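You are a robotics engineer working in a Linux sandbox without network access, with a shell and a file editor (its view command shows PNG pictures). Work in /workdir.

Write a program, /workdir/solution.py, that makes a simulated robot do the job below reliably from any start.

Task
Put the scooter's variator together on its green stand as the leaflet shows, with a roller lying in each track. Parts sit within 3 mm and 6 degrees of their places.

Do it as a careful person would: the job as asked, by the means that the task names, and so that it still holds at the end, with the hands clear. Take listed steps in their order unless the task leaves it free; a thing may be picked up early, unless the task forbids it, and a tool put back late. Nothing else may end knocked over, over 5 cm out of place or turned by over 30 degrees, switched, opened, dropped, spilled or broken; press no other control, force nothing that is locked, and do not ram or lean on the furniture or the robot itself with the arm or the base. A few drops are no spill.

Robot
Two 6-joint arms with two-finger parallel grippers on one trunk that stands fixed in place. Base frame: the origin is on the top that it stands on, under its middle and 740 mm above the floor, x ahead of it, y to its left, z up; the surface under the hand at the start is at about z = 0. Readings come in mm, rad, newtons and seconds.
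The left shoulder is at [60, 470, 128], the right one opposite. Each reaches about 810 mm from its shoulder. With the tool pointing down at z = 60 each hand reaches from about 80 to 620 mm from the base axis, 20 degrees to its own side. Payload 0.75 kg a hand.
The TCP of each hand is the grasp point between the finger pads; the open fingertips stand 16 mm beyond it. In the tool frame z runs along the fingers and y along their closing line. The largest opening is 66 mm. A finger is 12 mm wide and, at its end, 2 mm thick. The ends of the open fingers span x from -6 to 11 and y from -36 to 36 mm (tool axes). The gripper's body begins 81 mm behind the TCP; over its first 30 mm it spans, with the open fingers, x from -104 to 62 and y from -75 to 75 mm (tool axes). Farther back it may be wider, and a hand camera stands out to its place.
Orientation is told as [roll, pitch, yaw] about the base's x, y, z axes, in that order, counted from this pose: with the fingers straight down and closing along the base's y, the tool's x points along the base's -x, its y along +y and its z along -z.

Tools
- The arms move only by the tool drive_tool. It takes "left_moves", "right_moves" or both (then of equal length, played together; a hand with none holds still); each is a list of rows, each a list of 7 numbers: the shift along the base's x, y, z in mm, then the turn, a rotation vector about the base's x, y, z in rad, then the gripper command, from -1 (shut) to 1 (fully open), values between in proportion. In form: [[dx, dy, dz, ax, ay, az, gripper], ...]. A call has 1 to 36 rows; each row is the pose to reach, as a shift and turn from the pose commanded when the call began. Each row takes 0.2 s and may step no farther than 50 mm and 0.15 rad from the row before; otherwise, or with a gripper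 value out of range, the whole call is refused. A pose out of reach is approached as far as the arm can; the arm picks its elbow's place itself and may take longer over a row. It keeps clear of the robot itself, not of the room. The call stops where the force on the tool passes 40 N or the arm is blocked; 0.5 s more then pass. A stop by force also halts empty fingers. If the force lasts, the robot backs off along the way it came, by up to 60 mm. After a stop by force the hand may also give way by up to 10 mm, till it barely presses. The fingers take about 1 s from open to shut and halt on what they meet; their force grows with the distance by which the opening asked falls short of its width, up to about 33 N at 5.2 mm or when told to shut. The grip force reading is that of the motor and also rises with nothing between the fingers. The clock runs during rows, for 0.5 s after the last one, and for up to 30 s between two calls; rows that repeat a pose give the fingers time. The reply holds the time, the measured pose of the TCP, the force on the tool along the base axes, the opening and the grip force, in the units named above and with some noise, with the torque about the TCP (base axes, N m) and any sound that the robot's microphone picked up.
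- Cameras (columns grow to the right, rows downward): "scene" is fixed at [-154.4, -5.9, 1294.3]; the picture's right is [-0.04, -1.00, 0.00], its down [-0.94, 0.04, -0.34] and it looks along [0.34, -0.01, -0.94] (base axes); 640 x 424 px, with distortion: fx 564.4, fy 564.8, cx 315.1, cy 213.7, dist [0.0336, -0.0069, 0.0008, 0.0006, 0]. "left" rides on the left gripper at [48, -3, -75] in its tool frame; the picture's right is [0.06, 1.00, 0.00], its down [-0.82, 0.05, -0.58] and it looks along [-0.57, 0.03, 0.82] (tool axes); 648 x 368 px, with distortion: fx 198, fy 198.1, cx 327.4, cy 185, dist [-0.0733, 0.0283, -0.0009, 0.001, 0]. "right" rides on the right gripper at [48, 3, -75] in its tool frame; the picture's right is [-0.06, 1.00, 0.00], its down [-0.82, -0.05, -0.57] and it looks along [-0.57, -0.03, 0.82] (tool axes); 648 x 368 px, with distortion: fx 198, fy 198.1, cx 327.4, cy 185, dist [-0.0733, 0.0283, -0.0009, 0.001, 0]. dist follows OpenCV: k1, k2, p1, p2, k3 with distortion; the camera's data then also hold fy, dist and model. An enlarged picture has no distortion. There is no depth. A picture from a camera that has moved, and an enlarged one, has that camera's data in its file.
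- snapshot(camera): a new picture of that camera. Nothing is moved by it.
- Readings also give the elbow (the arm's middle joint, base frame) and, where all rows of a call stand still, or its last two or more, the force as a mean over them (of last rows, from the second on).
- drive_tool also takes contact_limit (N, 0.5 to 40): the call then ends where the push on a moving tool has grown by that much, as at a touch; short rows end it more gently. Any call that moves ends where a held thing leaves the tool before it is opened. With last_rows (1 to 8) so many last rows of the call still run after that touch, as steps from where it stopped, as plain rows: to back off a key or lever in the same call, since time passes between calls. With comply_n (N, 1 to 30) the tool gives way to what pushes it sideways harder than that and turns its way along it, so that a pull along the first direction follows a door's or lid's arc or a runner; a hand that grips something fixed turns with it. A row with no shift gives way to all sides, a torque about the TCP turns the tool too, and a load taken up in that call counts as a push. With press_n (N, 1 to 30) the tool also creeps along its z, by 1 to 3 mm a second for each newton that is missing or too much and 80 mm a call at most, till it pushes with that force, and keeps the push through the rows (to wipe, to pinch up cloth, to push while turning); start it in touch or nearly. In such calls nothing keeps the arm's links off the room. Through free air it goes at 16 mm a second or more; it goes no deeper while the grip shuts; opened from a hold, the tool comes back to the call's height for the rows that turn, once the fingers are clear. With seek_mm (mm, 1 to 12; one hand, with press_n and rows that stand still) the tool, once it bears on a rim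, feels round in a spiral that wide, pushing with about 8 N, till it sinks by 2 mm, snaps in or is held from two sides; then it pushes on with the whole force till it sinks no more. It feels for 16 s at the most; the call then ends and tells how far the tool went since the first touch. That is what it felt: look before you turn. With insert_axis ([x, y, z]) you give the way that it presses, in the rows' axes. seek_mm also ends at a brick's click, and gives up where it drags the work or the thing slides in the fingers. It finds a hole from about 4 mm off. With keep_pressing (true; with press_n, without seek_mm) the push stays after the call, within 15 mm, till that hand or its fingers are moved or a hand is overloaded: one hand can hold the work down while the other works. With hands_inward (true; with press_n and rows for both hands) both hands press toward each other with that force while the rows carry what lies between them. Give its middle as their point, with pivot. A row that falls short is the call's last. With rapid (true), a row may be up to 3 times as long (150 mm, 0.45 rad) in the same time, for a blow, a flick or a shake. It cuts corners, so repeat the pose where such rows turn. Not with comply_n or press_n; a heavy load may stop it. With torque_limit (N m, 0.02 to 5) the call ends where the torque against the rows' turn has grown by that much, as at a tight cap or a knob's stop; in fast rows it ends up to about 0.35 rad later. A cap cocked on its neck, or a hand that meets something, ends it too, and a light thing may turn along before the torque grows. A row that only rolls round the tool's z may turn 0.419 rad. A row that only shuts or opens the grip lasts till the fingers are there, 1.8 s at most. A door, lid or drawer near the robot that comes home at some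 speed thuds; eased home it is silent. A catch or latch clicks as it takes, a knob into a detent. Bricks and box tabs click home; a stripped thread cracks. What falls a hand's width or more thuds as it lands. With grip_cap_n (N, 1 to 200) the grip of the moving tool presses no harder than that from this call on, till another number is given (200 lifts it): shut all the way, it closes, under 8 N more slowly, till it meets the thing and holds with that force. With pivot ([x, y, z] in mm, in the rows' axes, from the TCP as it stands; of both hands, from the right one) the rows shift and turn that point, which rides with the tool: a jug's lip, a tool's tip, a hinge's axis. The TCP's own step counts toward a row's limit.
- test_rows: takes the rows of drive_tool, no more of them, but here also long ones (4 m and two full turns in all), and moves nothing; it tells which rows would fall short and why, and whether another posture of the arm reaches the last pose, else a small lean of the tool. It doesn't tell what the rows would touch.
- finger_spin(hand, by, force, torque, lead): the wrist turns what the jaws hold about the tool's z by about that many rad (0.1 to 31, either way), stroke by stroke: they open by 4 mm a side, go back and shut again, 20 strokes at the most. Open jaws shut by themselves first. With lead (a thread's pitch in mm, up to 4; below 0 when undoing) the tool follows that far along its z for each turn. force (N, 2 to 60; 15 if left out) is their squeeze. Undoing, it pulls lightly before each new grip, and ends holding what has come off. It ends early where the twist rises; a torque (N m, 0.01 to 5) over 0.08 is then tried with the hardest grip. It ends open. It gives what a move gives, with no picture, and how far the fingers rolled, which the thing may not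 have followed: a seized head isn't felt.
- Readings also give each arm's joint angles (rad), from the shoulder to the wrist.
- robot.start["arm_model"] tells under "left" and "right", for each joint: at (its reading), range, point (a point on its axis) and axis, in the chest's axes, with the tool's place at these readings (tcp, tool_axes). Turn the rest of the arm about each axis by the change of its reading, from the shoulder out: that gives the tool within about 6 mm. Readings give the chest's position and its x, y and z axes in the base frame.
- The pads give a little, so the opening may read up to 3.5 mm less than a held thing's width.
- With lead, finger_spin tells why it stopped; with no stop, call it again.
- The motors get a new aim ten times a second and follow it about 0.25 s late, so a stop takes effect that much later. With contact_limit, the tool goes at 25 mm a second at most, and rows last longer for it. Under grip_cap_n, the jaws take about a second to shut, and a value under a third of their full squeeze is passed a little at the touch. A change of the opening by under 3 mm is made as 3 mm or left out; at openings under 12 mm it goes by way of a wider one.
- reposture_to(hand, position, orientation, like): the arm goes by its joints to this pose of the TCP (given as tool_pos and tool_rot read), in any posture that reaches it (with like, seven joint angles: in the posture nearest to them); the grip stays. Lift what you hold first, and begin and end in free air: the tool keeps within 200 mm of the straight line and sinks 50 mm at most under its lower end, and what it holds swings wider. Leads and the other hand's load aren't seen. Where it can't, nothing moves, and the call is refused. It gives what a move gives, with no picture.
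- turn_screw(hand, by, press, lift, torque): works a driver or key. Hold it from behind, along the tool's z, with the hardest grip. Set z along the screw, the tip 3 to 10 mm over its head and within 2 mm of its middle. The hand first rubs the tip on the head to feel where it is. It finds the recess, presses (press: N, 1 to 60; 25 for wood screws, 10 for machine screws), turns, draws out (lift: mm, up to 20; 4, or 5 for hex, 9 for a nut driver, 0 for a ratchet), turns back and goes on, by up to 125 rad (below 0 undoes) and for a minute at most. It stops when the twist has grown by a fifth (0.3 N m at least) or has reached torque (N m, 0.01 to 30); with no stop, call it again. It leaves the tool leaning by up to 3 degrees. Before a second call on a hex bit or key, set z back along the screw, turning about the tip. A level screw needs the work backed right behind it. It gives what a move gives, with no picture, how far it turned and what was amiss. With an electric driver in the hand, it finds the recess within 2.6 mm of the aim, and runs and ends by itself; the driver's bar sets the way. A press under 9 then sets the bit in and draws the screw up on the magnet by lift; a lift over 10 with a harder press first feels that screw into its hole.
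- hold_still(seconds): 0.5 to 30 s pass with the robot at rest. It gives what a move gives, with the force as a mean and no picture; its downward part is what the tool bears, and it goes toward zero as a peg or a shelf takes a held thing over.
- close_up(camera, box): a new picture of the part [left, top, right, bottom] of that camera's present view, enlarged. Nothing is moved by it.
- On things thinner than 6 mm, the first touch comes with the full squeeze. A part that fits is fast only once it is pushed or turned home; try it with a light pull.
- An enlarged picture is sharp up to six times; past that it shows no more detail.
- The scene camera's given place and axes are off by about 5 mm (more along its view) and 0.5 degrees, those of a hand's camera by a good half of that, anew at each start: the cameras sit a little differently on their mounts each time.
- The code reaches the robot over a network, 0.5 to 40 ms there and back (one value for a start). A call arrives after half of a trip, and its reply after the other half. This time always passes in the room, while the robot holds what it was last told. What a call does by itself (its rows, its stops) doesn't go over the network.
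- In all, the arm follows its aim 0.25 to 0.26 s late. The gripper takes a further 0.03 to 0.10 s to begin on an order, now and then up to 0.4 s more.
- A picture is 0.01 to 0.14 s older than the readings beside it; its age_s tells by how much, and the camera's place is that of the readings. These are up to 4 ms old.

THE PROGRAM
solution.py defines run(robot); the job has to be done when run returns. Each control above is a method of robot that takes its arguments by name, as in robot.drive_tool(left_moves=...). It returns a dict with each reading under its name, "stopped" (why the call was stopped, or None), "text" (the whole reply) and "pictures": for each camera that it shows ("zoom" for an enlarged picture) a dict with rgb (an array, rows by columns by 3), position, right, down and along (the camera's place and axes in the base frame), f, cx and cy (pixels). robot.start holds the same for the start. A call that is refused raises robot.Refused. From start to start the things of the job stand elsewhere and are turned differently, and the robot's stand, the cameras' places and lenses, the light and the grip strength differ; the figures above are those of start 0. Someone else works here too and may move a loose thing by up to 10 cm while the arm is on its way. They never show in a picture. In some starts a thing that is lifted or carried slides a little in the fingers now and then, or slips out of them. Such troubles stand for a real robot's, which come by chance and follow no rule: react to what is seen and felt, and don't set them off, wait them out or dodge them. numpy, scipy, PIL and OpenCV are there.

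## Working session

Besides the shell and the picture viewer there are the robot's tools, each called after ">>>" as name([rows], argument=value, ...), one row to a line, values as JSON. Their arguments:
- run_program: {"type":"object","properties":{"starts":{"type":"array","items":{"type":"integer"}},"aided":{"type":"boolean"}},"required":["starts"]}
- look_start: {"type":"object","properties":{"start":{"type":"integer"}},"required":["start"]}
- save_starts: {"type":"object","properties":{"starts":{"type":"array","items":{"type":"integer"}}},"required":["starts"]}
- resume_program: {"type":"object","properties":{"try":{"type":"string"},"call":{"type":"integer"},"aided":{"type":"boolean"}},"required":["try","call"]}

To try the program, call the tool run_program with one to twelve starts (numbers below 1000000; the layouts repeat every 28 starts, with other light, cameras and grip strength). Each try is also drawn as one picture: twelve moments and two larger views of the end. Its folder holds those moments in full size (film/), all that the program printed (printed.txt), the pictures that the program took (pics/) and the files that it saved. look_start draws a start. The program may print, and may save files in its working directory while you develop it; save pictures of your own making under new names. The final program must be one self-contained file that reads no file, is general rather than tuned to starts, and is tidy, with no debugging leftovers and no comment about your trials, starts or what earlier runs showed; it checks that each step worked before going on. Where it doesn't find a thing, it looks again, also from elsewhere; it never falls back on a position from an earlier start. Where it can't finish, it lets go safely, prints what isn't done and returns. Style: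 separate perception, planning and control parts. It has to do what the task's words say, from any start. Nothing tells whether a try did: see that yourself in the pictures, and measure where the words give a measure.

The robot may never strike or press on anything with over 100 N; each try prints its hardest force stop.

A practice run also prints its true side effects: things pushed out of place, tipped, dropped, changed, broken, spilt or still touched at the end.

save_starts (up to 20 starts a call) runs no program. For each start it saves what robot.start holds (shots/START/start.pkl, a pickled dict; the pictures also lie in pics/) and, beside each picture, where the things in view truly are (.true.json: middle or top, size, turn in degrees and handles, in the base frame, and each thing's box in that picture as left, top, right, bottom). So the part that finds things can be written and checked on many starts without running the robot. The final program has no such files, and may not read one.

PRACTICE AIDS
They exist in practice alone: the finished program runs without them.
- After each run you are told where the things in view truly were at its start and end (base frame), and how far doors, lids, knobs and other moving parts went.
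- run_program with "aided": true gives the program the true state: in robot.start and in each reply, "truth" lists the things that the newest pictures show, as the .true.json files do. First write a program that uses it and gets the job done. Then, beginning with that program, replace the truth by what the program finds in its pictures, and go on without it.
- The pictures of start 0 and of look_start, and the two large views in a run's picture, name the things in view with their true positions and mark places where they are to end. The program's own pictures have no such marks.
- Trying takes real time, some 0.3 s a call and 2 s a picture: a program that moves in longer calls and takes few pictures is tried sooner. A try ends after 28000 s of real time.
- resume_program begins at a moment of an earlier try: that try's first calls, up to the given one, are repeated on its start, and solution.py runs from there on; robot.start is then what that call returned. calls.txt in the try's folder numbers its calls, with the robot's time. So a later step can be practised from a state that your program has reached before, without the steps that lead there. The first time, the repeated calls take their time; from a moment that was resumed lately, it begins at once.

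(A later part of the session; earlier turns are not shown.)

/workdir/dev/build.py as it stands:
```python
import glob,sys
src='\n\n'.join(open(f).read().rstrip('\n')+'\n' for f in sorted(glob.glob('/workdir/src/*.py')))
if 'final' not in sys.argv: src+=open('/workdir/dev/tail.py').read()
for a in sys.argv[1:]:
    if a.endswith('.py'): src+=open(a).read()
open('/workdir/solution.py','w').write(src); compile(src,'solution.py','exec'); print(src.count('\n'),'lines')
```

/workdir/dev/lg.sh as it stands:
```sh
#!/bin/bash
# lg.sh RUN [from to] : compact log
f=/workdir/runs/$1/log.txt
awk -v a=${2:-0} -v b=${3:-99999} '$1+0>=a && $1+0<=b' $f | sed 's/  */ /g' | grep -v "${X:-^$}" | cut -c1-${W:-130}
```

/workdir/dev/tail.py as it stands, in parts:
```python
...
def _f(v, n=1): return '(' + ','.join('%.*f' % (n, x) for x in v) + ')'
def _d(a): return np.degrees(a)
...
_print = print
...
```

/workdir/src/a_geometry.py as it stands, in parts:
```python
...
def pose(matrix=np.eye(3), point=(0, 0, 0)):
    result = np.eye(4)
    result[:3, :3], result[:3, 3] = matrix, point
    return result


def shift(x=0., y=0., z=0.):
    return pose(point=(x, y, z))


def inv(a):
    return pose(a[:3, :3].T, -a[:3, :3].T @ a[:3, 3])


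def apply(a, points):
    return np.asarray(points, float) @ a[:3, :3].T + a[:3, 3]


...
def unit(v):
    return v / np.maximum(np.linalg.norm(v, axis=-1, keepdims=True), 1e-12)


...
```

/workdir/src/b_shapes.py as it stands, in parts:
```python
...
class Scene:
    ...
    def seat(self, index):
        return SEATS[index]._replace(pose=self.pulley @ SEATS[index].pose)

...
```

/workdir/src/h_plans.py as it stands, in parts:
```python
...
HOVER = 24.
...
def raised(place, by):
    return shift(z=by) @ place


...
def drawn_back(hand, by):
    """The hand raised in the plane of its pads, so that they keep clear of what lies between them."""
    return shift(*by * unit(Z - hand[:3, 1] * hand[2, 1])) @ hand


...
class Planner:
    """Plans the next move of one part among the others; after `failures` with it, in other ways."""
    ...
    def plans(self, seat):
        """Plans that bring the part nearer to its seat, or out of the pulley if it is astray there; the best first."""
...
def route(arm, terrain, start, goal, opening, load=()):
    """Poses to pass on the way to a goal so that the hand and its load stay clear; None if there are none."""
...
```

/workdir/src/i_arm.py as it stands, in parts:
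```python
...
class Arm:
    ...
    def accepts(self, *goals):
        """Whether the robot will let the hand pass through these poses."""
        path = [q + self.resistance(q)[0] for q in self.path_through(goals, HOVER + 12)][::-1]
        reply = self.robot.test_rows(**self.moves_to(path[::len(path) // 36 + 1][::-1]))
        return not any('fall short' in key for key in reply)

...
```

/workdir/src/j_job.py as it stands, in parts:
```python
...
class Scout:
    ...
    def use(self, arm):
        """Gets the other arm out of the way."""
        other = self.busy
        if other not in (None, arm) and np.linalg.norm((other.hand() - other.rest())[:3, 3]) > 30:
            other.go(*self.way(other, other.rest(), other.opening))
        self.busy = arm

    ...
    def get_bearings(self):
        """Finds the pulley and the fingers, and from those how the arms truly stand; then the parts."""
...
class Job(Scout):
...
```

View /tmp/a.png

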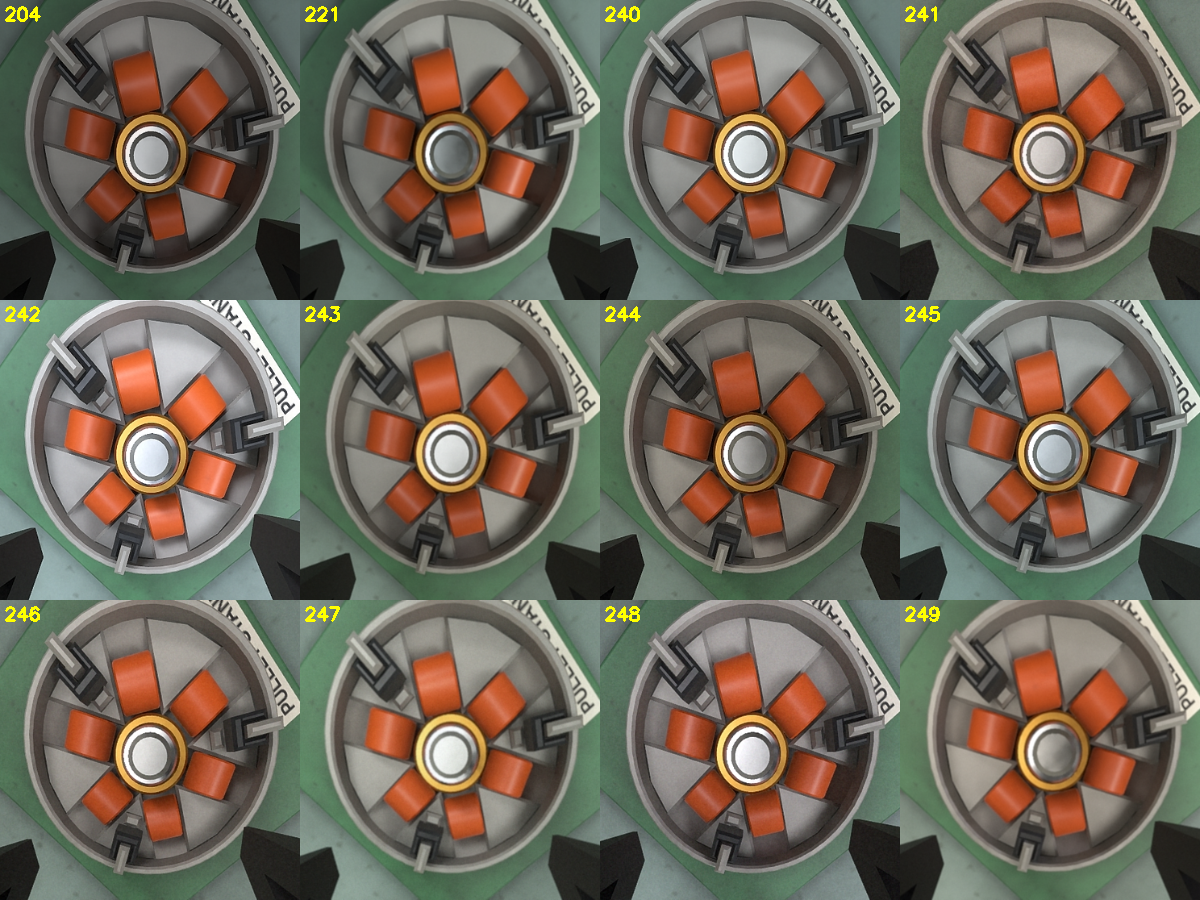

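>>> run_program(starts=[249,250,251,252,253,254,255,256,257,258,259,277])

```text
start 249: the program ran to its end; ended at 619 s after 407 calls; force stops 0; side effects: none; picture: runs/036_start249/film.png
truly, at the start (base frame, mm): pulley boss middle [183.0, -266.0, 28.0], turned -85.0 degrees; roller weight middle [57.0, 23.0, 9.0], turned -5.0 degrees; roller weight middle [105.0, 46.0, 9.0], turned 48.0 degrees; roller weight middle [126.0, 208.0, 9.0], turned 102.0 degrees; roller weight middle [171.0, -71.0, 18.0], turned -139.0 degrees; roller weight middle [66.0, -80.0, 9.0], turned -115.0 degrees; roller weight middle [290.0, 187.0, 18.0], turned -157.0 degrees; slide piece middle [411.0, -70.0, 17.0], turned -130.0 degrees; slide piece middle [358.0, 144.0, 17.0], turned -81.0 degrees; slide piece middle [325.0, 300.0, 8.0], turned -18.0 degrees; ramp plate middle [260.0, -295.0, 23.0], turned -90.0 degrees; thrust collar middle [364.0, -217.0, 13.0], turned 86.0 degrees; variator pulley middle [275.0, -80.0, 47.0], turned -90.0 degrees; variator job board middle [290.0, -80.0, 15.0], turned -90.0 degrees; leaflet middle [566.0, -85.0, 133.0], turned -91.0 degrees
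truly, at the end (base frame, mm): roller weight middle [263.0, -59.0, 54.0], turned 120.0 degrees; roller weight middle [287.0, -101.0, 54.0], turned -62.0 degrees; slide piece middle [306.0, -62.0, 62.0], turned 30.0 degrees; slide piece middle [245.0, -62.0, 62.0], turned 148.0 degrees; slide piece middle [275.0, -116.0, 62.0], turned -90.0 degrees; ramp plate middle [275.0, -79.0, 69.0], turned -90.0 degrees; thrust collar middle [275.0, -80.0, 78.0], turned 116.0 degrees; yellow cloth middle [254.0, -578.0, 20.0], its own corners [[321.0, -480.0, 1.0], [249.0, -541.0, 1.0], [116.0, -579.0, 1.0], [356.0, -653.0, 1.0]], 32% lying open; variator pulley middle [275.0, -80.0, 47.0], turned -90.0 degrees; variator job board middle [290.0, -80.0, 15.0], turned -90.0 degrees; leaflet middle [566.0, -85.0, 133.0], turned -91.0 degrees
Setback: the right arm was stopped: it can go no farther
The variator is put together.

start 250: the program ran to its end; ended at 686 s after 442 calls; force stops 0; side effects: none; picture: runs/036_start250/film.png
truly, at the start (base frame, mm): pulley boss middle [155.0, -168.0, 19.0], turned -52.0 degrees; roller weight middle [303.0, -232.0, 18.0], turned 28.0 degrees; roller weight middle [179.0, -138.0, 7.0], turned 49.0 degrees; roller weight middle [223.0, 158.0, 18.0], turned 103.0 degrees; roller weight middle [210.0, 51.0, 18.0], turned 48.0 degrees; roller weight middle [312.0, -3.0, 20.0], turned 30.0 degrees; roller weight middle [251.0, 189.0, 9.0], turned 176.0 degrees; slide piece middle [422.0, -141.0, 17.0], turned -107.0 degrees; slide piece middle [473.0, 159.0, 17.0], turned -171.0 degrees; slide piece middle [415.0, 124.0, 17.0], turned 167.0 degrees; ramp plate middle [310.0, -345.0, 23.0], turned -90.0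 degrees; thrust collar middle [430.0, -308.0, 13.0], turned 70.0 degrees; variator pulley middle [325.0, -130.0, 47.0], turned -90.0 degrees; variator job board middle [340.0, -130.0, 15.0], turned -90.0 degrees; leaflet middle [615.0, -142.0, 133.0], turned -93.0 degrees
truly, at the end (base frame, mm): roller weight middle [337.0, -108.0, 54.0], turned 60.0 degrees; roller weight middle [313.0, -151.0, 54.0], turned 57.0 degrees; roller weight middle [300.0, -130.0, 54.0], turned 0.0 degrees; roller weight middle [313.0, -108.0, 54.0], turned 120.0 degrees; roller weight middle [337.0, -152.0, 54.0], turned -58.0 degrees; slide piece middle [356.0, -112.0, 62.0], turned 30.0 degrees; slide piece middle [325.0, -166.0, 62.0], turned -90.0 degrees; slide piece middle [295.0, -112.0, 62.0], turned 150.0 degrees; ramp plate middle [325.0, -130.0, 69.0], turned -91.0 degrees; thrust collar middle [325.0, -130.0, 78.0], turned 99.0 degrees; yellow cloth middle [304.0, -627.0, 20.0], its own corners [[372.0, -530.0, 1.0], [299.0, -591.0, 1.0], [166.0, -629.0, 1.0], [406.0, -703.0, 1.0]], 32% lying open; variator pulley middle [325.0, -130.0, 47.0], turned -90.0 degrees; variator job board middle [340.0, -130.0, 15.0], turned -90.0 degrees; leaflet middle [615.0, -142.0, 133.0], turned -93.0 degrees
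Setback: a roller is not where it was
Setback: a roller is not where it was
The variator is put together.

start 251: the program ran to its end; ended at 771 s after 493 calls; force stops 0; side effects: none; picture: runs/036_start251/film.png
truly, at the start (base frame, mm): pulley boss middle [119.0, -300.0, 10.0], turned 91.0 degrees; roller weight middle [142.0, 72.0, 9.0], turned 16.0 degrees; roller weight middle [61.0, 60.0, 9.0], turned -80.0 degrees; roller weight middle [200.0, 175.0, 18.0], turned -90.0 degrees; roller weight middle [128.0, -101.0, 9.0], turned 24.0 degrees; roller weight middle [159.0, -68.0, 18.0], turned -27.0 degrees; roller weight middle [133.0, 179.0, 7.0], turned -111.0 degrees; slide piece middle [425.0, -218.0, 17.0], turned 33.0 degrees; slide piece middle [353.0, 311.0, 8.0], turned 84.0 degrees; slide piece middle [450.0, 134.0, 6.0], turned 79.0 degrees; ramp plate middle [260.0, -295.0, 23.0], turned -90.0 degrees; thrust collar middle [377.0, -79.0, 13.0], turned 138.0 degrees; variator pulley middle [275.0, -80.0, 47.0], turned -90.0 degrees; variator job board middle [290.0, -80.0, 15.0], turned -90.0 degrees; leaflet middle [558.0, -91.0, 133.0], turned -87.0 degrees
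truly, at the end (base frame, mm): roller weight middle [263.0, -58.0, 54.0], turned -60.0 degrees; roller weight middle [263.0, -101.0, 54.0], turned -118.0 degrees; roller weight middle [287.0, -101.0, 54.0], turned -62.0 degrees; slide piece middle [306.0, -62.0, 62.0], turned 30.0 degrees; slide piece middle [275.0, -115.0, 62.0], turned -90.0 degrees; slide piece middle [244.0, -63.0, 62.0], turned 150.0 degrees; ramp plate middle [275.0, -80.0, 69.0], turned -90.0 degrees; thrust collar middle [275.0, -80.0, 78.0], turned 167.0 degrees; yellow cloth middle [254.0, -577.0, 20.0], its own corners [[322.0, -480.0, 1.0], [249.0, -541.0, 1.0], [116.0, -579.0, 1.0], [356.0, -653.0, 1.0]], 32% lying open; variator pulley middle [275.0, -80.0, 47.0], turned -90.0 degrees; variator job board middle [290.0, -80.0, 15.0], turned -90.0 degrees; leaflet middle [558.0, -91.0, 133.0], turned -87.0 degrees
Setback: a roller is not where it was
The variator is put together.

start 252: the program ran to its end; ended at 689 s after 435 calls; force stops 0; side effects: none; picture: runs/036_start252/film.png
truly, at the start (base frame, mm): pulley boss middle [300.0, -215.0, 28.0], turned -115.0 degrees; roller weight middle [125.0, -47.0, 9.0], turned -105.0 degrees; roller weight middle [213.0, -59.0, 18.0], turned 28.0 degrees; roller weight middle [228.0, 179.0, 18.0], turned -172.0 degrees; roller weight middle [268.0, 127.0, 18.0], turned 58.0 degrees; roller weight middle [210.0, -126.0, 18.0], turned 79.0 degrees; roller weight middle [331.0, 175.0, 18.0], turned -84.0 degrees; slide piece middle [363.0, 54.0, 17.0], turned -132.0 degrees; slide piece middle [498.0, 144.0, 8.0], turned 158.0 degrees; slide piece middle [460.0, 137.0, 17.0], turned -14.0 degrees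; ramp plate middle [310.0, -295.0, 23.0], turned -90.0 degrees; thrust collar middle [453.0, -13.0, 13.0], turned -127.0 degrees; variator pulley middle [325.0, -80.0, 47.0], turned -90.0 degrees; variator job board middle [340.0, -80.0, 15.0], turned -90.0 degrees; leaflet middle [619.0, -114.0, 133.0], turned -92.0 degrees
truly, at the end (base frame, mm): pulley boss middle [325.0, -80.0, 44.0], turned -112.0 degrees; roller weight middle [313.0, -58.0, 54.0], turned 120.0 degrees; roller weight middle [312.0, -102.0, 54.0], turned -120.0 degrees; roller weight middle [301.0, -80.0, 54.0], turned 0.0 degrees; roller weight middle [349.0, -80.0, 54.0], turned 0.0 degrees; roller weight middle [338.0, -102.0, 54.0], turned -60.0 degrees; slide piece middle [355.0, -63.0, 62.0], turned 30.0 degrees; slide piece middle [325.0, -116.0, 62.0], turned -90.0 degrees; slide piece middle [295.0, -62.0, 62.0], turned 150.0 degrees; ramp plate middle [325.0, -80.0, 69.0], turned -90.0 degrees; thrust collar middle [325.0, -80.0, 78.0], turned -134.0 degrees; yellow cloth middle [304.0, -577.0, 20.0], its own corners [[372.0, -480.0, 1.0], [299.0, -541.0, 1.0], [166.0, -579.0, 1.0], [406.0, -653.0, 1.0]], 32% lying open; variator pulley middle [325.0, -80.0, 47.0], turned -90.0 degrees; variator job board middle [340.0, -80.0, 15.0], turned -90.0 degrees
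The variator is put together.

start 253: the program ran to its end; ended at 522 s after 378 calls; force stops 0; side effects: none; picture: runs/036_start253/film.png
truly, at the start (base frame, mm): pulley boss middle [136.0, -41.0, 19.0], turned -134.0 degrees; roller weight middle [308.0, -76.0, 18.0], turned -45.0 degrees; roller weight middle [122.0, 36.0, 9.0], turned -18.0 degrees; roller weight middle [331.0, 91.0, 18.0], turned 0.0 degrees; roller weight middle [102.0, -85.0, 9.0], turned -157.0 degrees; roller weight middle [51.0, -103.0, 9.0], turned -172.0 degrees; roller weight middle [290.0, 68.0, 18.0], turned -34.0 degrees; slide piece middle [342.0, -4.0, 17.0], turned 112.0 degrees; slide piece middle [426.0, 105.0, 17.0], turned -126.0 degrees; slide piece middle [458.0, 44.0, 17.0], turned -104.0 degrees; ramp plate middle [310.0, -395.0, 23.0], turned -90.0 degrees; thrust collar middle [464.0, -75.0, 13.0], turned 69.0 degrees; variator pulley middle [325.0, -180.0, 47.0], turned -90.0 degrees; variator job board middle [340.0, -180.0, 15.0], turned -90.0 degrees; leaflet middle [603.0, -186.0, 133.0], turned -91.0 degrees
truly, at the end (base frame, mm): pulley boss middle [325.0, -180.0, 44.0], turned -167.0 degrees; roller weight middle [312.0, -158.0, 54.0], turned -59.0 degrees; roller weight middle [337.0, -202.0, 54.0], turned -60.0 degrees; roller weight middle [312.0, -201.0, 54.0], turned 60.0 degrees; slide piece middle [355.0, -162.0, 62.0], turned 30.0 degrees; slide piece middle [325.0, -215.0, 62.0], turned -90.0 degrees; slide piece middle [294.0, -163.0, 62.0], turned 150.0 degrees; ramp plate middle [325.0, -180.0, 69.0], turned -90.0 degrees; thrust collar middle [325.0, -180.0, 78.0], turned 60.0 degrees; variator pulley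 middle [325.0, -180.0, 47.0], turned -90.0 degrees; variator job board middle [340.0, -180.0, 15.0], turned -90.0 degrees; yellow cloth middle [304.0, -677.0, 20.0], its own corners [[372.0, -580.0, 1.0], [300.0, -641.0, 1.0], [166.0, -679.0, 1.0], [406.0, -753.0, 1.0]], 32% lying open; leaflet middle [603.0, -186.0, 133.0], turned -91.0 degrees
The variator is put together.

start 254: the program ran to its end; ended at 611 s after 394 calls; force stops 0; side effects: none; picture: runs/036_start254/film.png
truly, at the start (base frame, mm): pulley boss middle [247.0, -225.0, 28.0], turned 71.0 degrees; roller weight middle [71.0, 18.0, 9.0], turned 20.0 degrees; roller weight middle [105.0, -125.0, 9.0], turned 68.0 degrees; roller weight middle [225.0, 183.0, 18.0], turned -136.0 degrees; roller weight middle [106.0, 147.0, 9.0], turned 124.0 degrees; roller weight middle [84.0, -68.0, 9.0], turned 67.0 degrees; roller weight middle [188.0, 205.0, 18.0], turned 95.0 degrees; slide piece middle [293.0, 40.0, 17.0], turned 74.0 degrees; slide piece middle [319.0, 135.0, 17.0], turned 61.0 degrees; slide piece middle [413.0, 98.0, 17.0], turned 121.0 degrees; ramp plate middle [260.0, -295.0, 23.0], turned -90.0 degrees; thrust collar middle [385.0, 39.0, 13.0], turned -3.0 degrees; variator pulley middle [275.0, -80.0, 47.0], turned -90.0 degrees; variator job board middle [290.0, -80.0, 15.0], turned -90.0 degrees; leaflet middle [566.0, -54.0, 133.0], turned -91.0 degrees
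truly, at the end (base frame, mm): pulley boss middle [275.0, -80.0, 44.0], turned 94.0 degrees; roller weight middle [263.0, -59.0, 54.0], turned 120.0 degrees; roller weight middle [263.0, -101.0, 54.0], turned -120.0 degrees; roller weight middle [286.0, -101.0, 54.0], turned 120.0 degrees; slide piece middle [305.0, -63.0, 62.0], turned 30.0 degrees; slide piece middle [244.0, -63.0, 62.0], turned 150.0 degrees; slide piece middle [274.0, -115.0, 62.0], turned -90.0 degrees; ramp plate middle [275.0, -81.0, 69.0], turned -89.0 degrees; thrust collar middle [275.0, -81.0, 78.0], turned -34.0 degrees; yellow cloth middle [254.0, -578.0, 20.0], its own corners [[321.0, -480.0, 1.0], [249.0, -541.0, 1.0], [116.0, -579.0, 1.0], [356.0, -653.0, 1.0]], 32% lying open; variator pulley middle [275.0, -80.0, 47.0], turned -90.0 degrees; variator job board middle [290.0, -80.0, 15.0], turned -90.0 degrees
The variator is put together.

start 255: the program ran to its end; ended at 526 s after 380 calls; force stops 0; side effects: none; picture: runs/036_start255/film.png
truly, at the start (base frame, mm): pulley boss middle [149.0, -111.0, 19.0], turned -71.0 degrees; roller weight middle [282.0, -313.0, 18.0], turned 131.0 degrees; roller weight middle [190.0, -1.0, 9.0], turned -121.0 degrees; roller weight middle [284.0, 82.0, 18.0], turned -153.0 degrees; roller weight middle [226.0, -121.0, 18.0], turned -137.0 degrees; roller weight middle [223.0, -228.0, 18.0], turned 148.0 degrees; roller weight middle [207.0, 86.0, 18.0], turned -60.0 degrees; slide piece middle [440.0, -68.0, 17.0], turned -167.0 degrees; slide piece middle [455.0, 84.0, 17.0], turned 25.0 degrees; slide piece middle [362.0, 99.0, 17.0], turned 42.0 degrees; ramp plate middle [310.0, -395.0, 23.0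], turned -90.0 degrees; thrust collar middle [445.0, -103.0, 13.0], turned -5.0 degrees; variator pulley middle [325.0, -180.0, 47.0], turned -90.0 degrees; variator job board middle [340.0, -180.0, 15.0], turned -90.0 degrees; leaflet middle [620.0, -141.0, 133.0], turned -88.0 degrees
truly, at the end (base frame, mm): roller weight middle [349.0, -180.0, 54.0], turned 180.0 degrees; roller weight middle [300.0, -180.0, 54.0], turned 179.0 degrees; roller weight middle [337.0, -202.0, 54.0], turned -58.0 degrees; roller weight middle [313.0, -159.0, 54.0], turned -60.0 degrees; roller weight middle [337.0, -158.0, 54.0], turned -120.0 degrees; roller weight middle [312.0, -202.0, 54.0], turned -120.0 degrees; slide piece middle [356.0, -162.0, 62.0], turned 30.0 degrees; slide piece middle [325.0, -215.0, 62.0], turned -90.0 degrees; slide piece middle [294.0, -162.0, 62.0], turned 150.0 degrees; ramp plate middle [325.0, -180.0, 69.0], turned -90.0 degrees; thrust collar middle [325.0, -180.0, 78.0], turned -7.0 degrees; variator pulley middle [325.0, -180.0, 47.0], turned -90.0 degrees; variator job board middle [340.0, -180.0, 15.0], turned -90.0 degrees; yellow cloth middle [304.0, -677.0, 20.0], its own corners [[372.0, -580.0, 1.0], [300.0, -641.0, 1.0], [166.0, -679.0, 1.0], [406.0, -753.0, 1.0]], 32% lying open; leaflet middle [620.0, -141.0, 133.0], turned -88.0 degrees
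The variator is put together.

start 256: the program ran to its end; ended at 566 s after 383 calls; force stops 0; side effects: none; picture: runs/036_start256/film.png
truly, at the start (base frame, mm): pulley boss middle [160.0, -240.0, 19.0], turned 133.0 degrees; roller weight middle [217.0, -319.0, 18.0], turned -115.0 degrees; roller weight middle [158.0, 5.0, 9.0], turned 89.0 degrees; roller weight middle [235.0, 107.0, 18.0], turned -48.0 degrees; roller weight middle [155.0, 51.0, 9.0], turned -112.0 degrees; roller weight middle [110.0, -177.0, 9.0], turned -31.0 degrees; roller weight middle [347.0, 97.0, 18.0], turned -168.0 degrees; slide piece middle [436.0, -140.0, 17.0], turned 82.0 degrees; slide piece middle [458.0, 64.0, 17.0], turned 40.0 degrees; slide piece middle [361.0, 70.0, 17.0], turned -16.0 degrees; ramp plate middle [310.0, -395.0, 23.0], turned -90.0 degrees; thrust collar middle [434.0, -365.0, 13.0], turned -117.0 degrees; variator pulley middle [325.0, -180.0, 47.0], turned -90.0 degrees; variator job board middle [340.0, -180.0, 15.0], turned -90.0 degrees; leaflet middle [605.0, -207.0, 133.0], turned -89.0 degrees
truly, at the end (base frame, mm): roller weight middle [349.0, -180.0, 54.0], turned 180.0 degrees; roller weight middle [312.0, -159.0, 54.0], turned 120.0 degrees; roller weight middle [312.0, -201.0, 54.0], turned 60.0 degrees; roller weight middle [337.0, -201.0, 54.0], turned 120.0 degrees; slide piece middle [355.0, -163.0, 62.0], turned 30.0 degrees; slide piece middle [325.0, -216.0, 62.0], turned -90.0 degrees; slide piece middle [293.0, -163.0, 62.0], turned 150.0 degrees; ramp plate middle [325.0, -180.0, 69.0], turned -90.0 degrees; thrust collar middle [325.0, -180.0, 78.0], turned -89.0 degrees; variator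 pulley middle [325.0, -180.0, 47.0], turned -90.0 degrees; variator job board middle [340.0, -180.0, 15.0], turned -90.0 degrees; yellow cloth middle [304.0, -678.0, 20.0], its own corners [[371.0, -580.0, 1.0], [299.0, -641.0, 1.0], [166.0, -679.0, 1.0], [406.0, -753.0, 1.0]], 32% lying open; leaflet middle [605.0, -207.0, 133.0], turned -89.0 degrees
The variator is put together.

start 257: the program ran to its end; ended at 746 s after 497 calls; force stops 0; side effects: none; picture: runs/036_start257/film.png
truly, at the start (base frame, mm): pulley boss middle [207.0, -38.0, 28.0], turned -35.0 degrees; roller weight middle [207.0, -202.0, 18.0], turned 140.0 degrees; roller weight middle [253.0, 37.0, 18.0], turned 136.0 degrees; roller weight middle [355.0, 130.0, 18.0], turned 115.0 degrees; roller weight middle [155.0, -92.0, 9.0], turned -153.0 degrees; roller weight middle [164.0, 17.0, 9.0], turned -146.0 degrees; roller weight middle [173.0, 138.0, 7.0], turned -103.0 degrees; slide piece middle [429.0, -212.0, 17.0], turned 47.0 degrees; slide piece middle [405.0, 96.0, 17.0], turned -104.0 degrees; slide piece middle [358.0, 32.0, 17.0], turned 1.0 degrees; ramp plate middle [310.0, -345.0, 23.0], turned -90.0 degrees; thrust collar middle [420.0, -294.0, 13.0], turned 96.0 degrees; variator pulley middle [325.0, -130.0, 47.0], turned -90.0 degrees; variator job board middle [340.0, -130.0, 15.0], turned -90.0 degrees; leaflet middle [621.0, -134.0, 133.0], turned -87.0 degrees
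truly, at the end (base frame, mm): pulley boss middle [325.0, -130.0, 44.0], turned 19.0 degrees; roller weight middle [300.0, -131.0, 54.0], turned 0.0 degrees; roller weight middle [337.0, -151.0, 54.0], turned 120.0 degrees; roller weight middle [312.0, -109.0, 54.0], turned -60.0 degrees; slide piece middle [356.0, -112.0, 62.0], turned 30.0 degrees; slide piece middle [325.0, -165.0, 62.0], turned -90.0 degrees; slide piece middle [294.0, -112.0, 62.0], turned 150.0 degrees; ramp plate middle [325.0, -130.0, 69.0], turned -90.0 degrees; thrust collar middle [325.0, -130.0, 78.0], turned 128.0 degrees; yellow cloth middle [304.0, -628.0, 20.0], its own corners [[371.0, -530.0, 1.0], [299.0, -591.0, 1.0], [166.0, -629.0, 1.0], [406.0, -703.0, 1.0]], 32% lying open; variator pulley middle [325.0, -130.0, 47.0], turned -90.0 degrees; variator job board middle [340.0, -130.0, 15.0], turned -90.0 degrees; leaflet middle [621.0, -134.0, 133.0], turned -87.0 degrees
Setback: the right arm was stopped: stopped in row 3 (right hand): the held thing left the tool; the commanded pose is now the measured one
Setback: there is no way to take a plate
Setback: a boss is not where it was
Setback: a boss is not where it was
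Setback: the right arm was stopped: stopped in row 3 (right hand): the held thing left the tool; the commanded pose is now the measured one
Setback: there is no way to take a plate
Setback: a boss is not where it was
Setback: a slide is not where it was
The variator is put together.

start 258: the program ran to its end; ended at 621 s after 427 calls; force stops 0; side effects: none; picture: runs/036_start258/film.png
truly, at the start (base frame, mm): pulley boss middle [220.0, -257.0, 28.0], turned -136.0 degrees; roller weight middle [119.0, 12.0, 9.0], turned 92.0 degrees; roller weight middle [216.0, -64.0, 18.0], turned 50.0 degrees; roller weight middle [247.0, 196.0, 18.0], turned 71.0 degrees; roller weight middle [132.0, -152.0, 9.0], turned -113.0 degrees; roller weight middle [269.0, 144.0, 18.0], turned -90.0 degrees; roller weight middle [263.0, 241.0, 9.0], turned -12.0 degrees; slide piece middle [452.0, 26.0, 17.0], turned 17.0 degrees; slide piece middle [467.0, 238.0, 8.0], turned -69.0 degrees; slide piece middle [388.0, 86.0, 17.0], turned -60.0 degrees; ramp plate middle [310.0, -295.0, 23.0], turned -90.0 degrees; thrust collar middle [404.0, -266.0, 13.0], turned 80.0 degrees; variator pulley middle [325.0, -80.0, 47.0], turned -90.0 degrees; variator job board middle [340.0, -80.0, 15.0], turned -90.0 degrees; leaflet middle [608.0, -33.0, 133.0], turned -86.0 degrees
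truly, at the end (base frame, mm): pulley boss middle [325.0, -80.0, 44.0], turned -140.0 degrees; roller weight middle [313.0, -58.0, 54.0], turned 120.0 degrees; roller weight middle [337.0, -59.0, 54.0], turned 60.0 degrees; roller weight middle [312.0, -101.0, 54.0], turned 60.0 degrees; roller weight middle [300.0, -80.0, 54.0], turned 180.0 degrees; roller weight middle [338.0, -102.0, 54.0], turned -60.0 degrees; slide piece middle [356.0, -62.0, 62.0], turned 30.0 degrees; slide piece middle [325.0, -116.0, 62.0], turned -90.0 degrees; slide piece middle [294.0, -62.0, 62.0], turned 150.0 degrees; ramp plate middle [325.0, -80.0, 69.0], turned -90.0 degrees; thrust collar middle [325.0, -80.0, 78.0], turned 112.0 degrees; yellow cloth middle [304.0, -577.0, 20.0], its own corners [[372.0, -480.0, 1.0], [299.0, -541.0, 1.0], [166.0, -579.0, 1.0], [406.0, -653.0, 1.0]], 32% lying open; variator pulley middle [325.0, -80.0, 47.0], turned -90.0 degrees; variator job board middle [340.0, -80.0, 15.0], turned -90.0 degrees
The variator is put together.

start 259: the program ran to its end; ended at 549 s after 394 calls; force stops 0; side effects: none; picture: runs/036_start259/film.png
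truly, at the start (base frame, mm): pulley boss middle [244.0, -49.0, 29.0], turned -20.0 degrees; roller weight middle [186.0, -102.0, 7.0], turned 116.0 degrees; roller weight middle [296.0, 52.0, 18.0], turned 162.0 degrees; roller weight middle [250.0, 75.0, 18.0], turned -90.0 degrees; roller weight middle [164.0, -209.0, 9.0], turned 23.0 degrees; roller weight middle [215.0, -253.0, 18.0], turned 138.0 degrees; roller weight middle [296.0, 93.0, 18.0], turned -90.0 degrees; slide piece middle [450.0, -312.0, 17.0], turned 29.0 degrees; slide piece middle [397.0, -14.0, 17.0], turned 101.0 degrees; slide piece middle [427.0, 110.0, 17.0], turned 171.0 degrees; ramp plate middle [310.0, -395.0, 23.0], turned -90.0 degrees; thrust collar middle [366.0, -290.0, 13.0], turned 2.0 degrees; variator pulley middle [325.0, -180.0, 47.0], turned -90.0 degrees; variator job board middle [340.0, -180.0, 15.0], turned -90.0 degrees; leaflet middle [600.0, -147.0, 133.0], turned -87.0 degrees
truly, at the end (base frame, mm): pulley boss middle [325.0, -180.0, 44.0], turned -46.0 degrees; roller weight middle [313.0, -158.0, 54.0], turned 120.0 degrees; roller weight middle [301.0, -180.0, 54.0], turned 0.0 degrees; roller weight middle [312.0, -202.0, 54.0], turned -120.0 degrees; roller weight middle [337.0, -159.0, 54.0], turned 60.0 degrees; roller weight middle [349.0, -180.0, 54.0], turned 180.0 degrees; roller weight middle [337.0, -202.0, 54.0], turned -60.0 degrees; slide piece middle [356.0, -162.0, 62.0], turned 30.0 degrees; slide piece middle [294.0, -162.0, 62.0], turned 149.0 degrees; slide piece middle [325.0, -215.0, 62.0], turned -90.0 degrees; ramp plate middle [325.0, -179.0, 69.0], turned -90.0 degrees; thrust collar middle [325.0, -180.0, 78.0], turned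 28.0 degrees; variator pulley middle [325.0, -180.0, 47.0], turned -90.0 degrees; variator job board middle [340.0, -180.0, 15.0], turned -90.0 degrees; yellow cloth middle [304.0, -678.0, 20.0], its own corners [[371.0, -580.0, 1.0], [299.0, -641.0, 1.0], [166.0, -679.0, 1.0], [406.0, -753.0, 1.0]], 32% lying open; leaflet middle [600.0, -147.0, 133.0], turned -87.0 degrees
Setback: a slide is not where it was
The variator is put together.

start 277: the program ran to its end; ended at 649 s after 427 calls; force stops 0; side effects: none; picture: runs/036_start277/film.png
truly, at the start (base frame, mm): pulley boss middle [183.0, -266.0, 28.0], turned -85.0 degrees; roller weight middle [57.0, 23.0, 9.0], turned -5.0 degrees; roller weight middle [105.0, 46.0, 9.0], turned 48.0 degrees; roller weight middle [126.0, 208.0, 9.0], turned 102.0 degrees; roller weight middle [171.0, -71.0, 18.0], turned -139.0 degrees; roller weight middle [66.0, -80.0, 9.0], turned -115.0 degrees; roller weight middle [290.0, 187.0, 18.0], turned -157.0 degrees; slide piece middle [411.0, -70.0, 17.0], turned -130.0 degrees; slide piece middle [358.0, 144.0, 17.0], turned -81.0 degrees; slide piece middle [325.0, 300.0, 8.0], turned -18.0 degrees; ramp plate middle [260.0, -295.0, 23.0], turned -90.0 degrees; thrust collar middle [364.0, -217.0, 13.0], turned 86.0 degrees; variator pulley middle [275.0, -80.0, 47.0], turned -90.0 degrees; variator job board middle [290.0, -80.0, 15.0], turned -90.0 degrees; leaflet middle [566.0, -85.0, 133.0], turned -91.0 degrees
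truly, at the end (base frame, mm): roller weight middle [287.0, -101.0, 54.0], turned 120.0 degrees; roller weight middle [263.0, -59.0, 54.0], turned 117.0 degrees; roller weight middle [262.0, -102.0, 54.0], turned -120.0 degrees; slide piece middle [306.0, -62.0, 62.0], turned 30.0 degrees; slide piece middle [245.0, -62.0, 62.0], turned 150.0 degrees; slide piece middle [275.0, -115.0, 62.0], turned -90.0 degrees; ramp plate middle [275.0, -80.0, 69.0], turned -90.0 degrees; thrust collar middle [275.0, -80.0, 78.0], turned 114.0 degrees; yellow cloth middle [254.0, -578.0, 20.0], its own corners [[321.0, -480.0, 1.0], [249.0, -541.0, 1.0], [116.0, -579.0, 1.0], [356.0, -653.0, 1.0]], 32% lying open; variator pulley middle [275.0, -80.0, 47.0], turned -90.0 degrees; variator job board middle [290.0, -80.0, 15.0], turned -90.0 degrees; leaflet middle [566.0, -85.0, 133.0], turned -91.0 degrees
Setback: the right arm was stopped: it can go no farther
Setback: the right arm was stopped: it can go no farther
Setback: the right arm was stopped: it can go no farther
The variator is put together.
```

```bash
cd /workdir && for s in 249 277; do echo == $s; grep -B6 "SHORT" runs/036_start$s/log.txt | sed 's/  */ /g' | cut -c1-200; done; echo == 257; grep -n "PRINT\|SOUND" runs/036_start257/log.txt | cut -c1-140
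```

```text
== 249
127 151 pulley (-0.6,-0.2,0.5) 0.0 0.78 588
128 151 seat roller True (-0.6,0.7,0.2) (-0.2,0.0,0.8) best 0.86 n 382
129 151 PLAN roller right lean 40 open 25 cost 2.65 tips (-213,103,8) spot (77,-202,9) way 2
130 158 down (-2.1,0.0,0.6) bias (0,-1,0,1,1,1)
131 158 hov roller (-219,104,9) -> (-218.4,102.1,9.5) z(0.1,1.0,-0.0) yaw -72 fit 0.94 599 col 0.91
131 158 PLAN roller right lean 40 open 25 cost 2.28 tips (-214,102,7) spot (77,-202,9) way 3
132 161 SHORT ['right hand out of reach, approached as far as the arm can'] , approached as far as the arm can: row 3 (row 3: the arm would meet the robot's body; short by 3.0 mm and 0.0 rad)
== 277
127 145 held@ roller d(0.1,-0.0,-0.1) turn(0.1,3.8,0.1) w 12.9 best 0.89
127 145 HOME roller True
128 147 grip 16.4 -> 16.8
130 148 pulley (0.1,-0.5,0.6) -0.1 0.80 615
131 148 seat roller True (-0.5,0.7,-0.4) (-0.0,-0.1,1.6) best 0.88 n 382
132 148 PLAN roller right lean 50 open 20 cost 2.52 tips (-217,105,11) spot False way 2
133 154 SHORT ['right hand out of reach, approached as far as the arm can'] , approached as far as the arm can: row 25 (row 25: the arm would meet the robot's body; short by 5.0 mm and 0.0 rad)
--
155 186 pulley (0.5,-0.0,0.5) -0.1 0.76 597
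156 186 seat roller True (-0.6,0.6,0.0) (-0.1,-0.3,-0.6) best 0.89 n 381
157 186 PLAN roller right lean 50 open 20 cost 2.72 tips (-217,105,11) spot False way 2
158 191 down (-0.7,1.4,-0.7) bias (0,-3,3,-0,-2,0)
159 191 hov roller (-219,105,9) -> (-218.3,103.6,10.3) z(0.1,1.0,-0.0) yaw -27 fit 0.94 599 col 0.99
159 191 PLAN roller right lean 50 open 25 cost 2.10 tips (-216,103,12) spot False way 3
160 194 SHORT ['right hand out of reach, approached as far as the arm can'] , approached as far as the arm can: row 6 (row 6: the arm would meet the robot's body; short by 3.0 mm and 0.0 rad)
--
197 262 seat roller True (-0.2,0.7,0.0) (-0.4,0.2,0.5) best 0.93 n 600
198 262 PLAN roller right lean 45 open 25 cost 2.57 tips (-216,103,10) spot (76,-202,9) way 2
199 271 down (0.3,0.6,-1.8) bias (0,-2,-1,1,1,1)
200 271 hov roller (-218,104,10) -> (-218.3,103.6,10.0) z(0.1,1.0,-0.0) yaw -153 fit 0.92 359 col 0.99
200 271 PLAN roller right lean 45 open 25 cost 2.34 tips (-216,103,9) spot (76,-202,9) way 3
200 271 align (-0.3,-0.6,0.0) -1.5 (0.1,0.1,-0.1)
201 273 SHORT ['right hand out of reach, approached as far as the arm can'] , approached as far as the arm can: row 1 (row 1: the arm would meet the robot's body; short by 6.0 mm and 0.0 rad)
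== 257
45: 68    67 PRINT Setback: the right arm was stopped: stopped in row 3 (right hand): the held thing left the tool; the commanded pose is no
50: 76    72 PRINT Setback: there is no way to take a plate
54: 80    84 PRINT Setback: a boss is not where it was
64: 92   104 PRINT Setback: a boss is not where it was
91:119   138 PRINT Setback: the right arm was stopped: stopped in row 3 (right hand): the held thing left the tool; the commanded pose is no
98:128   146 PRINT Setback: there is no way to take a plate
102:132   160 PRINT Setback: a boss is not where it was
328:355   526 PRINT Setback: a slide is not where it was
465:497   746 PRINT The variator is put together.
```

```bash
cd /workdir && cat > /tmp/x_probe.py <<'E'

def _probe(robot):
    job = Job(robot); job.get_bearings()
    base = job.calibration.base
    parts = sorted((p for p in job.scene.loose), key=lambda p: np.linalg.norm((p.pose[:3,3]-base[:3,3])[:2]))
    part = parts[0]; seat = job.scene.seat(3)
    _print(part.kind, apply(inv(base), part.pose[:3,3]), (inv(base)@part.pose)[:3,2])
    terrain = job.terrain(); planner = Planner(job.arms, job.terrain(part), part, 0)
    for k, plan in enumerate(islice(planner.plans(seat), 40)):
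        arm, hand = plan.arm, plan.grasp.hand
        job.use(arm); arm.opening = plan.grasp.opening + 8
        way = route(arm, terrain, arm.hand(), raised(drawn_back(hand, HOVER), 12), plan.grasp.opening + 8)
        if not way: _print(k, 'no way'); continue
        res = []
        for m in (0, 3, 6, 10):
            s = shift(*m*unit((base[:3,3]-hand[:3,3])*[1,1,0]))
            try: res.append(int(arm.accepts(*[s@g for g in (*way, hand)])))
            except Trouble: res.append('x')
        h = inv(base)@hand
        _print(k, arm.side[0], 'lean %.0f open %.0f cost %.2f' % (_d(plan.grasp.lean), plan.grasp.opening, plan.grasp.cost), _f(h[:3,3],0), 'z', _f(h[:3,2]), 'x', _f(h[:3,0]), plan.spot is not None, res)
_run = _probe
E
python dev/build.py /tmp/x_probe.py; W=150 dev/lg.sh 036_start257 55 140
```

```text
2114 lines
 55 43 sight left True 0.82 522 miss [-1.72 0.29 -1.34] [ 0.2 0.6 -0.45] left [-0.05 -0.04 -0.03] all (2.7,1.0,1.3,0.9,1.1,0.8)
 59 46 rec slide (82,225,14) -> (79.9,227.3,15.9) z(-0.0,0.0,1.0) yaw -105 fit 0.80 289 col 0.92
 61 50 PLAN boss right lean 0 open 32 cost 0.14 tips (-118,92,39) spot False way 1
 62 55 down (-0.9,0.0,-0.2) bias (0,1,-1,0,1,0)
 63 55 hov boss (-118,92,28) -> (-117.5,91.5,29.1) z(0.0,0.0,1.0) yaw -1 fit 0.87 815 col 0.80
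 63 55 PLAN boss right lean 0 open 32 cost 0.01 tips (-118,92,41) spot False way 1
 64 59 trim (0.19,1.59,-0.07)
 65 62 trim (0.37,0.03,-0.02)
 65 62 align (0.2,-0.2,-0.0) -0.9 (-0.2,-0.4,0.0)
 66 64 lower (-0.3,0.1,0.3) z 40.8 F (2,3,-0)
 67 65 grip 0.0 -> 20.1
 68 67 STOPPED stopped in row 3 (right hand): the held thing left the tool; the commanded pose is now the measured one
 68 67 PRINT Setback: the right arm was stopped: stopped in row 3 (right hand): the held thing left the tool; the commanded pose is now the measured o
 73 72 grip 66.0 -> 66.0
 75 72 rec boss (22,2,20) -> None fit 0.00 0 col 0.00
 75 72 stray plate (7,2,42) -> (10.3,-0.6,41.0) z(1.0,0.0,-0.2) fit 0.56 243 col 0.80
 76 72 rec boss (-158,70,20) -> (-154.2,90.9,8.0) z(1.0,0.0,-0.0) yaw 94 fit 0.72 146 col 0.80
 76 72 PRINT Setback: there is no way to take a plate
 78 76 PLAN boss right lean 40 open 32 cost 1.15 tips (-148,91,5) spot (-1,-127,9) way 1
 79 84 down (-0.4,-1.1,-0.3) bias (0,0,-3,0,-0,1)
 80 84 hov boss (-154,91,8) -> None fit 0.47 755 col 0.80
 80 84 PRINT Setback: a boss is not where it was
 85 92 grip 66.0 -> 66.0
 87 92 rec boss (-42,-5,20) -> None fit 0.46 123 col 0.80
 87 92 stray plate (-54,-5,42) -> None fit 0.45 219 col 0.80
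 88 92 rec boss (22,3,20) -> None fit 0.00 0 col 0.00
 88 92 stray plate (4,2,42) -> None fit 0.49 228 col 0.80
 89 92 rec boss (-162,75,20) -> (-153.4,89.1,6.9) z(-1.0,0.0,-0.0) yaw -48 fit 0.56 207 col 0.80
 90 92 PLAN boss right lean 40 open 32 cost 1.37 tips (-147,89,5) spot (-1,-127,9) way 1
 91 104 down (-0.6,-0.7,-0.7) bias (0,-1,-1,0,-1,0)
 92 104 hov boss (-153,89,7) -> None fit 0.48 756 col 0.80
 92 104 PRINT Setback: a boss is not where it was
 97 113 grip 66.0 -> 66.0
 99 113 rec boss (-41,-3,20) -> None fit 0.48 143 col 0.80
 99 113 stray plate (-53,-3,42) -> None fit 0.42 262 col 0.80
100 113 rec boss (23,1,20) -> None fit 0.00 0 col 0.00
100 113 stray plate (5,0,42) -> None fit 0.54 228 col 0.80
101 113 rec boss (-161,73,20) -> None fit 0.50 205 col 0.80
102 113 rec boss (15,0,14) -> None fit 0.00 0 col 0.00
103 113 rec boss (36,13,14) -> None fit 0.00 0 col 0.00
104 113 rec boss (15,0,14) -> None fit 0.00 0 col 0.00
105 113 rec boss (37,13,14) -> None fit 0.00 0 col 0.00
106 113 rec boss (28,-6,14) -> None fit 0.00 0 col 0.00
107 113 rec boss (29,9,14) -> None fit 0.00 0 col 0.00
108 113 rec boss (-372,160,14) -> None fit 0.24 239 col 0.00
109 113 rec boss (78,31,14) -> None fit 0.00 0 col 0.00
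110 113 rec boss (-2,23,14) -> None fit 0.00 0 col 0.00
111 113 rec boss (-380,192,14) -> None fit 0.21 376 col 0.00
112 113 rec boss (-155,86,30) -> (-153.8,90.7,10.7) z(1.0,-0.0,0.0) yaw 65 fit 0.64 306 col 0.80
113 113 PLAN boss right lean 40 open 32 cost 1.32 tips (-147,91,8) spot (-1,-127,9) way 1
114 127 down (-0.3,-0.3,-1.9) bias (0,-2,0,0,-0,-0)
115 127 hov boss (-154,91,11) -> (-154.0,91.2,12.1) z(1.0,-0.0,0.0) yaw -90 fit 0.87 800 col 0.80
115 127 PLAN boss right lean 45 open 32 cost 1.07 tips (-147,91,10) spot (-1,-127,9) way 1
116 132 down (0.4,-0.6,0.3) bias (0,-2,0,0,-1,2)
116 132 align (-0.4,0.6,-0.1) 0.3 (0.1,-0.0,0.2)
117 135 lower (-0.4,-1.3,-0.5) z 9.1 F (-3,-5,-0)
118 136 grip 0.0 -> 20.1
119 138 STOPPED stopped in row 3 (right hand): the held thing left the tool; the commanded pose is now the measured one
119 138 PRINT Setback: the right arm was stopped: stopped in row 3 (right hand): the held thing left the tool; the commanded pose is now the measured 
124 146 grip 66.0 -> 66.0
126 146 rec boss (-40,-3,20) -> None fit 0.42 143 col 0.00
126 146 stray plate (-51,-3,42) -> None fit 0.47 172 col 0.80
127 146 rec boss (20,1,20) -> None fit 0.00 0 col 0.00
127 146 stray plate (3,1,42) -> (5.5,-0.6,44.7) z(1.0,0.0,-0.1) fit 0.56 241 col 0.80
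128 146 rec boss (-136,73,20) -> (-136.7,91.2,9.9) z(1.0,0.1,0.1) yaw 4 fit 0.58 207 col 0.80
128 146 PRINT Setback: there is no way to take a plate
130 152 PLAN boss right lean 40 open 32 cost 1.72 tips (-133,91,7) spot (-1,-127,9) way 1
131 160 down (-0.6,-1.0,-0.5) bias (0,-0,-1,0,-1,2)
132 160 hov boss (-137,91,10) -> None fit 0.30 427 col 0.55
132 160 PRINT Setback: a boss is not where it was
137 168 grip 66.0 -> 66.0
139 168 rec boss (19,3,20) -> None fit 0.00 0 col 0.00
139 168 stray plate (3,2,42) -> None fit 0.52 256 col 0.80
140 168 rec boss (-41,-1,20) -> None fit 0.51 137 col 0.80
140 168 stray plate (-51,-1,42) -> None fit 0.40 261 col 0.80
```

>>> resume_program(try="036_start249", call=0)

```text
refused: call: 1 to 407 in that try
```

>>> run_program(starts=[249], aided=true)

```text
start 249: the program ran to its end; ended at 60 s after 131 calls; force stops 0; side effects: none; picture: runs/037_start249/film.png
truly, at the start (base frame, mm): pulley boss middle [183.0, -266.0, 28.0], turned -85.0 degrees; roller weight middle [57.0, 23.0, 9.0], turned -5.0 degrees; roller weight middle [105.0, 46.0, 9.0], turned 48.0 degrees; roller weight middle [126.0, 208.0, 9.0], turned 102.0 degrees; roller weight middle [171.0, -71.0, 18.0], turned -139.0 degrees; roller weight middle [66.0, -80.0, 9.0], turned -115.0 degrees; roller weight middle [290.0, 187.0, 18.0], turned -157.0 degrees; slide piece middle [411.0, -70.0, 17.0], turned -130.0 degrees; slide piece middle [358.0, 144.0, 17.0], turned -81.0 degrees; slide piece middle [325.0, 300.0, 8.0], turned -18.0 degrees; ramp plate middle [260.0, -295.0, 23.0], turned -90.0 degrees; thrust collar middle [364.0, -217.0, 13.0], turned 86.0 degrees; variator pulley middle [275.0, -80.0, 47.0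], turned -90.0 degrees; variator job board middle [290.0, -80.0, 15.0], turned -90.0 degrees; leaflet middle [566.0, -85.0, 133.0], turned -91.0 degrees
truly, at the end (base frame, mm): pulley boss middle [183.0, -266.0, 28.0], turned -85.0 degrees; roller weight middle [57.0, 23.0, 9.0], turned -5.0 degrees; roller weight middle [105.0, 46.0, 9.0], turned 48.0 degrees; roller weight middle [126.0, 208.0, 9.0], turned 102.0 degrees; roller weight middle [171.0, -71.0, 18.0], turned -139.0 degrees; roller weight middle [66.0, -80.0, 9.0], turned -115.0 degrees; roller weight middle [290.0, 187.0, 18.0], turned -157.0 degrees; slide piece middle [411.0, -70.0, 17.0], turned -130.0 degrees; slide piece middle [358.0, 144.0, 17.0], turned -81.0 degrees; slide piece middle [325.0, 300.0, 8.0], turned -18.0 degrees; ramp plate middle [260.0, -295.0, 23.0], turned -90.0 degrees; thrust collar middle [364.0, -217.0, 13.0], turned 86.0 degrees; yellow cloth middle [254.0, -578.0, 20.0], its own corners [[321.0, -480.0, 1.0], [249.0, -541.0, 1.0], [116.0, -579.0, 1.0], [356.0, -653.0, 1.0]], 32% lying open; variator pulley middle [275.0, -80.0, 47.0], turned -90.0 degrees; variator job board middle [290.0, -80.0, 15.0], turned -90.0 degrees; leaflet middle [566.0, -85.0, 133.0], turned -91.0 degrees
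roller [52.27 23.92  7.56] [ 0.05  1.   -0.06]
0 r lean 45 open 20 cost 2.51 (54,24,10) z (-0.7,-0.0,-0.7) x (0.7,-0.1,-0.7) False [0, 0, 0, 0]
1 r lean 50 open 20 cost 2.62 (55,24,9) z (-0.8,0.0,-0.6) x (0.6,-0.1,-0.8) False [0, 0, 0, 0]
2 r lean 40 open 25 cost 2.55 (57,24,5) z (-0.6,-0.0,-0.8) x (0.8,-0.1,-0.6) True [0, 0, 0, 0]
3 r lean 45 open 25 cost 2.56 (55,24,7) z (-0.7,-0.0,-0.7) x (0.7,-0.1,-0.7) True [0, 0, 0, 0]
4 r lean 45 open 20 cost 2.66 (58,24,7) z (-0.7,-0.0,-0.7) x (0.7,-0.1,-0.7) True [0, 0, 0, 0]
5 r lean 40 open 25 cost 2.75 (58,24,7) z (-0.6,-0.0,-0.8) x (0.8,-0.1,-0.6) True [0, 0, 0, 0]
6 l lean 40 open 25 cost 2.61 (57,24,5) z (-0.6,-0.0,-0.8) x (0.8,-0.1,-0.6) True [0, 0, 0, 0]
7 l lean 45 open 25 cost 2.62 (55,24,7) z (-0.7,-0.0,-0.7) x (0.7,-0.1,-0.7) True [0, 0, 0, 0]
8 l lean 45 open 20 cost 2.72 (58,24,7) z (-0.7,-0.0,-0.7) x (0.7,-0.1,-0.7) True [0, 0, 0, 0]
9 l lean 40 open 25 cost 2.81 (58,24,7) z (-0.6,-0.0,-0.8) x (0.8,-0.1,-0.6) True [0, 0, 0, 0]
10 r lean 40 open 20 cost 3.05 (57,24,5) z (-0.6,-0.0,-0.8) x (0.8,-0.1,-0.6) True [0, 0, 0, 0]
11 r lean 45 open 20 cost 3.06 (55,24,7) z (-0.7,-0.0,-0.7) x (0.7,-0.1,-0.7) True [0, 0, 0, 0]
12 r lean 40 open 20 cost 3.25 (58,24,7) z (-0.6,-0.0,-0.8) x (0.8,-0.1,-0.6) True [0, 0, 0, 0]
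13 l lean 40 open 20 cost 3.11 (57,24,5) z (-0.6,-0.0,-0.8) x (0.8,-0.1,-0.6) True [0, 0, 0, 0]
14 l lean 45 open 20 cost 3.12 (55,24,7) z (-0.7,-0.0,-0.7) x (0.7,-0.1,-0.7) True [0, 0, 0, 0]
15 l lean 40 open 20 cost 3.31 (58,24,7) z (-0.6,-0.0,-0.8) x (0.8,-0.1,-0.6) True [0, 0, 0, 0]
```

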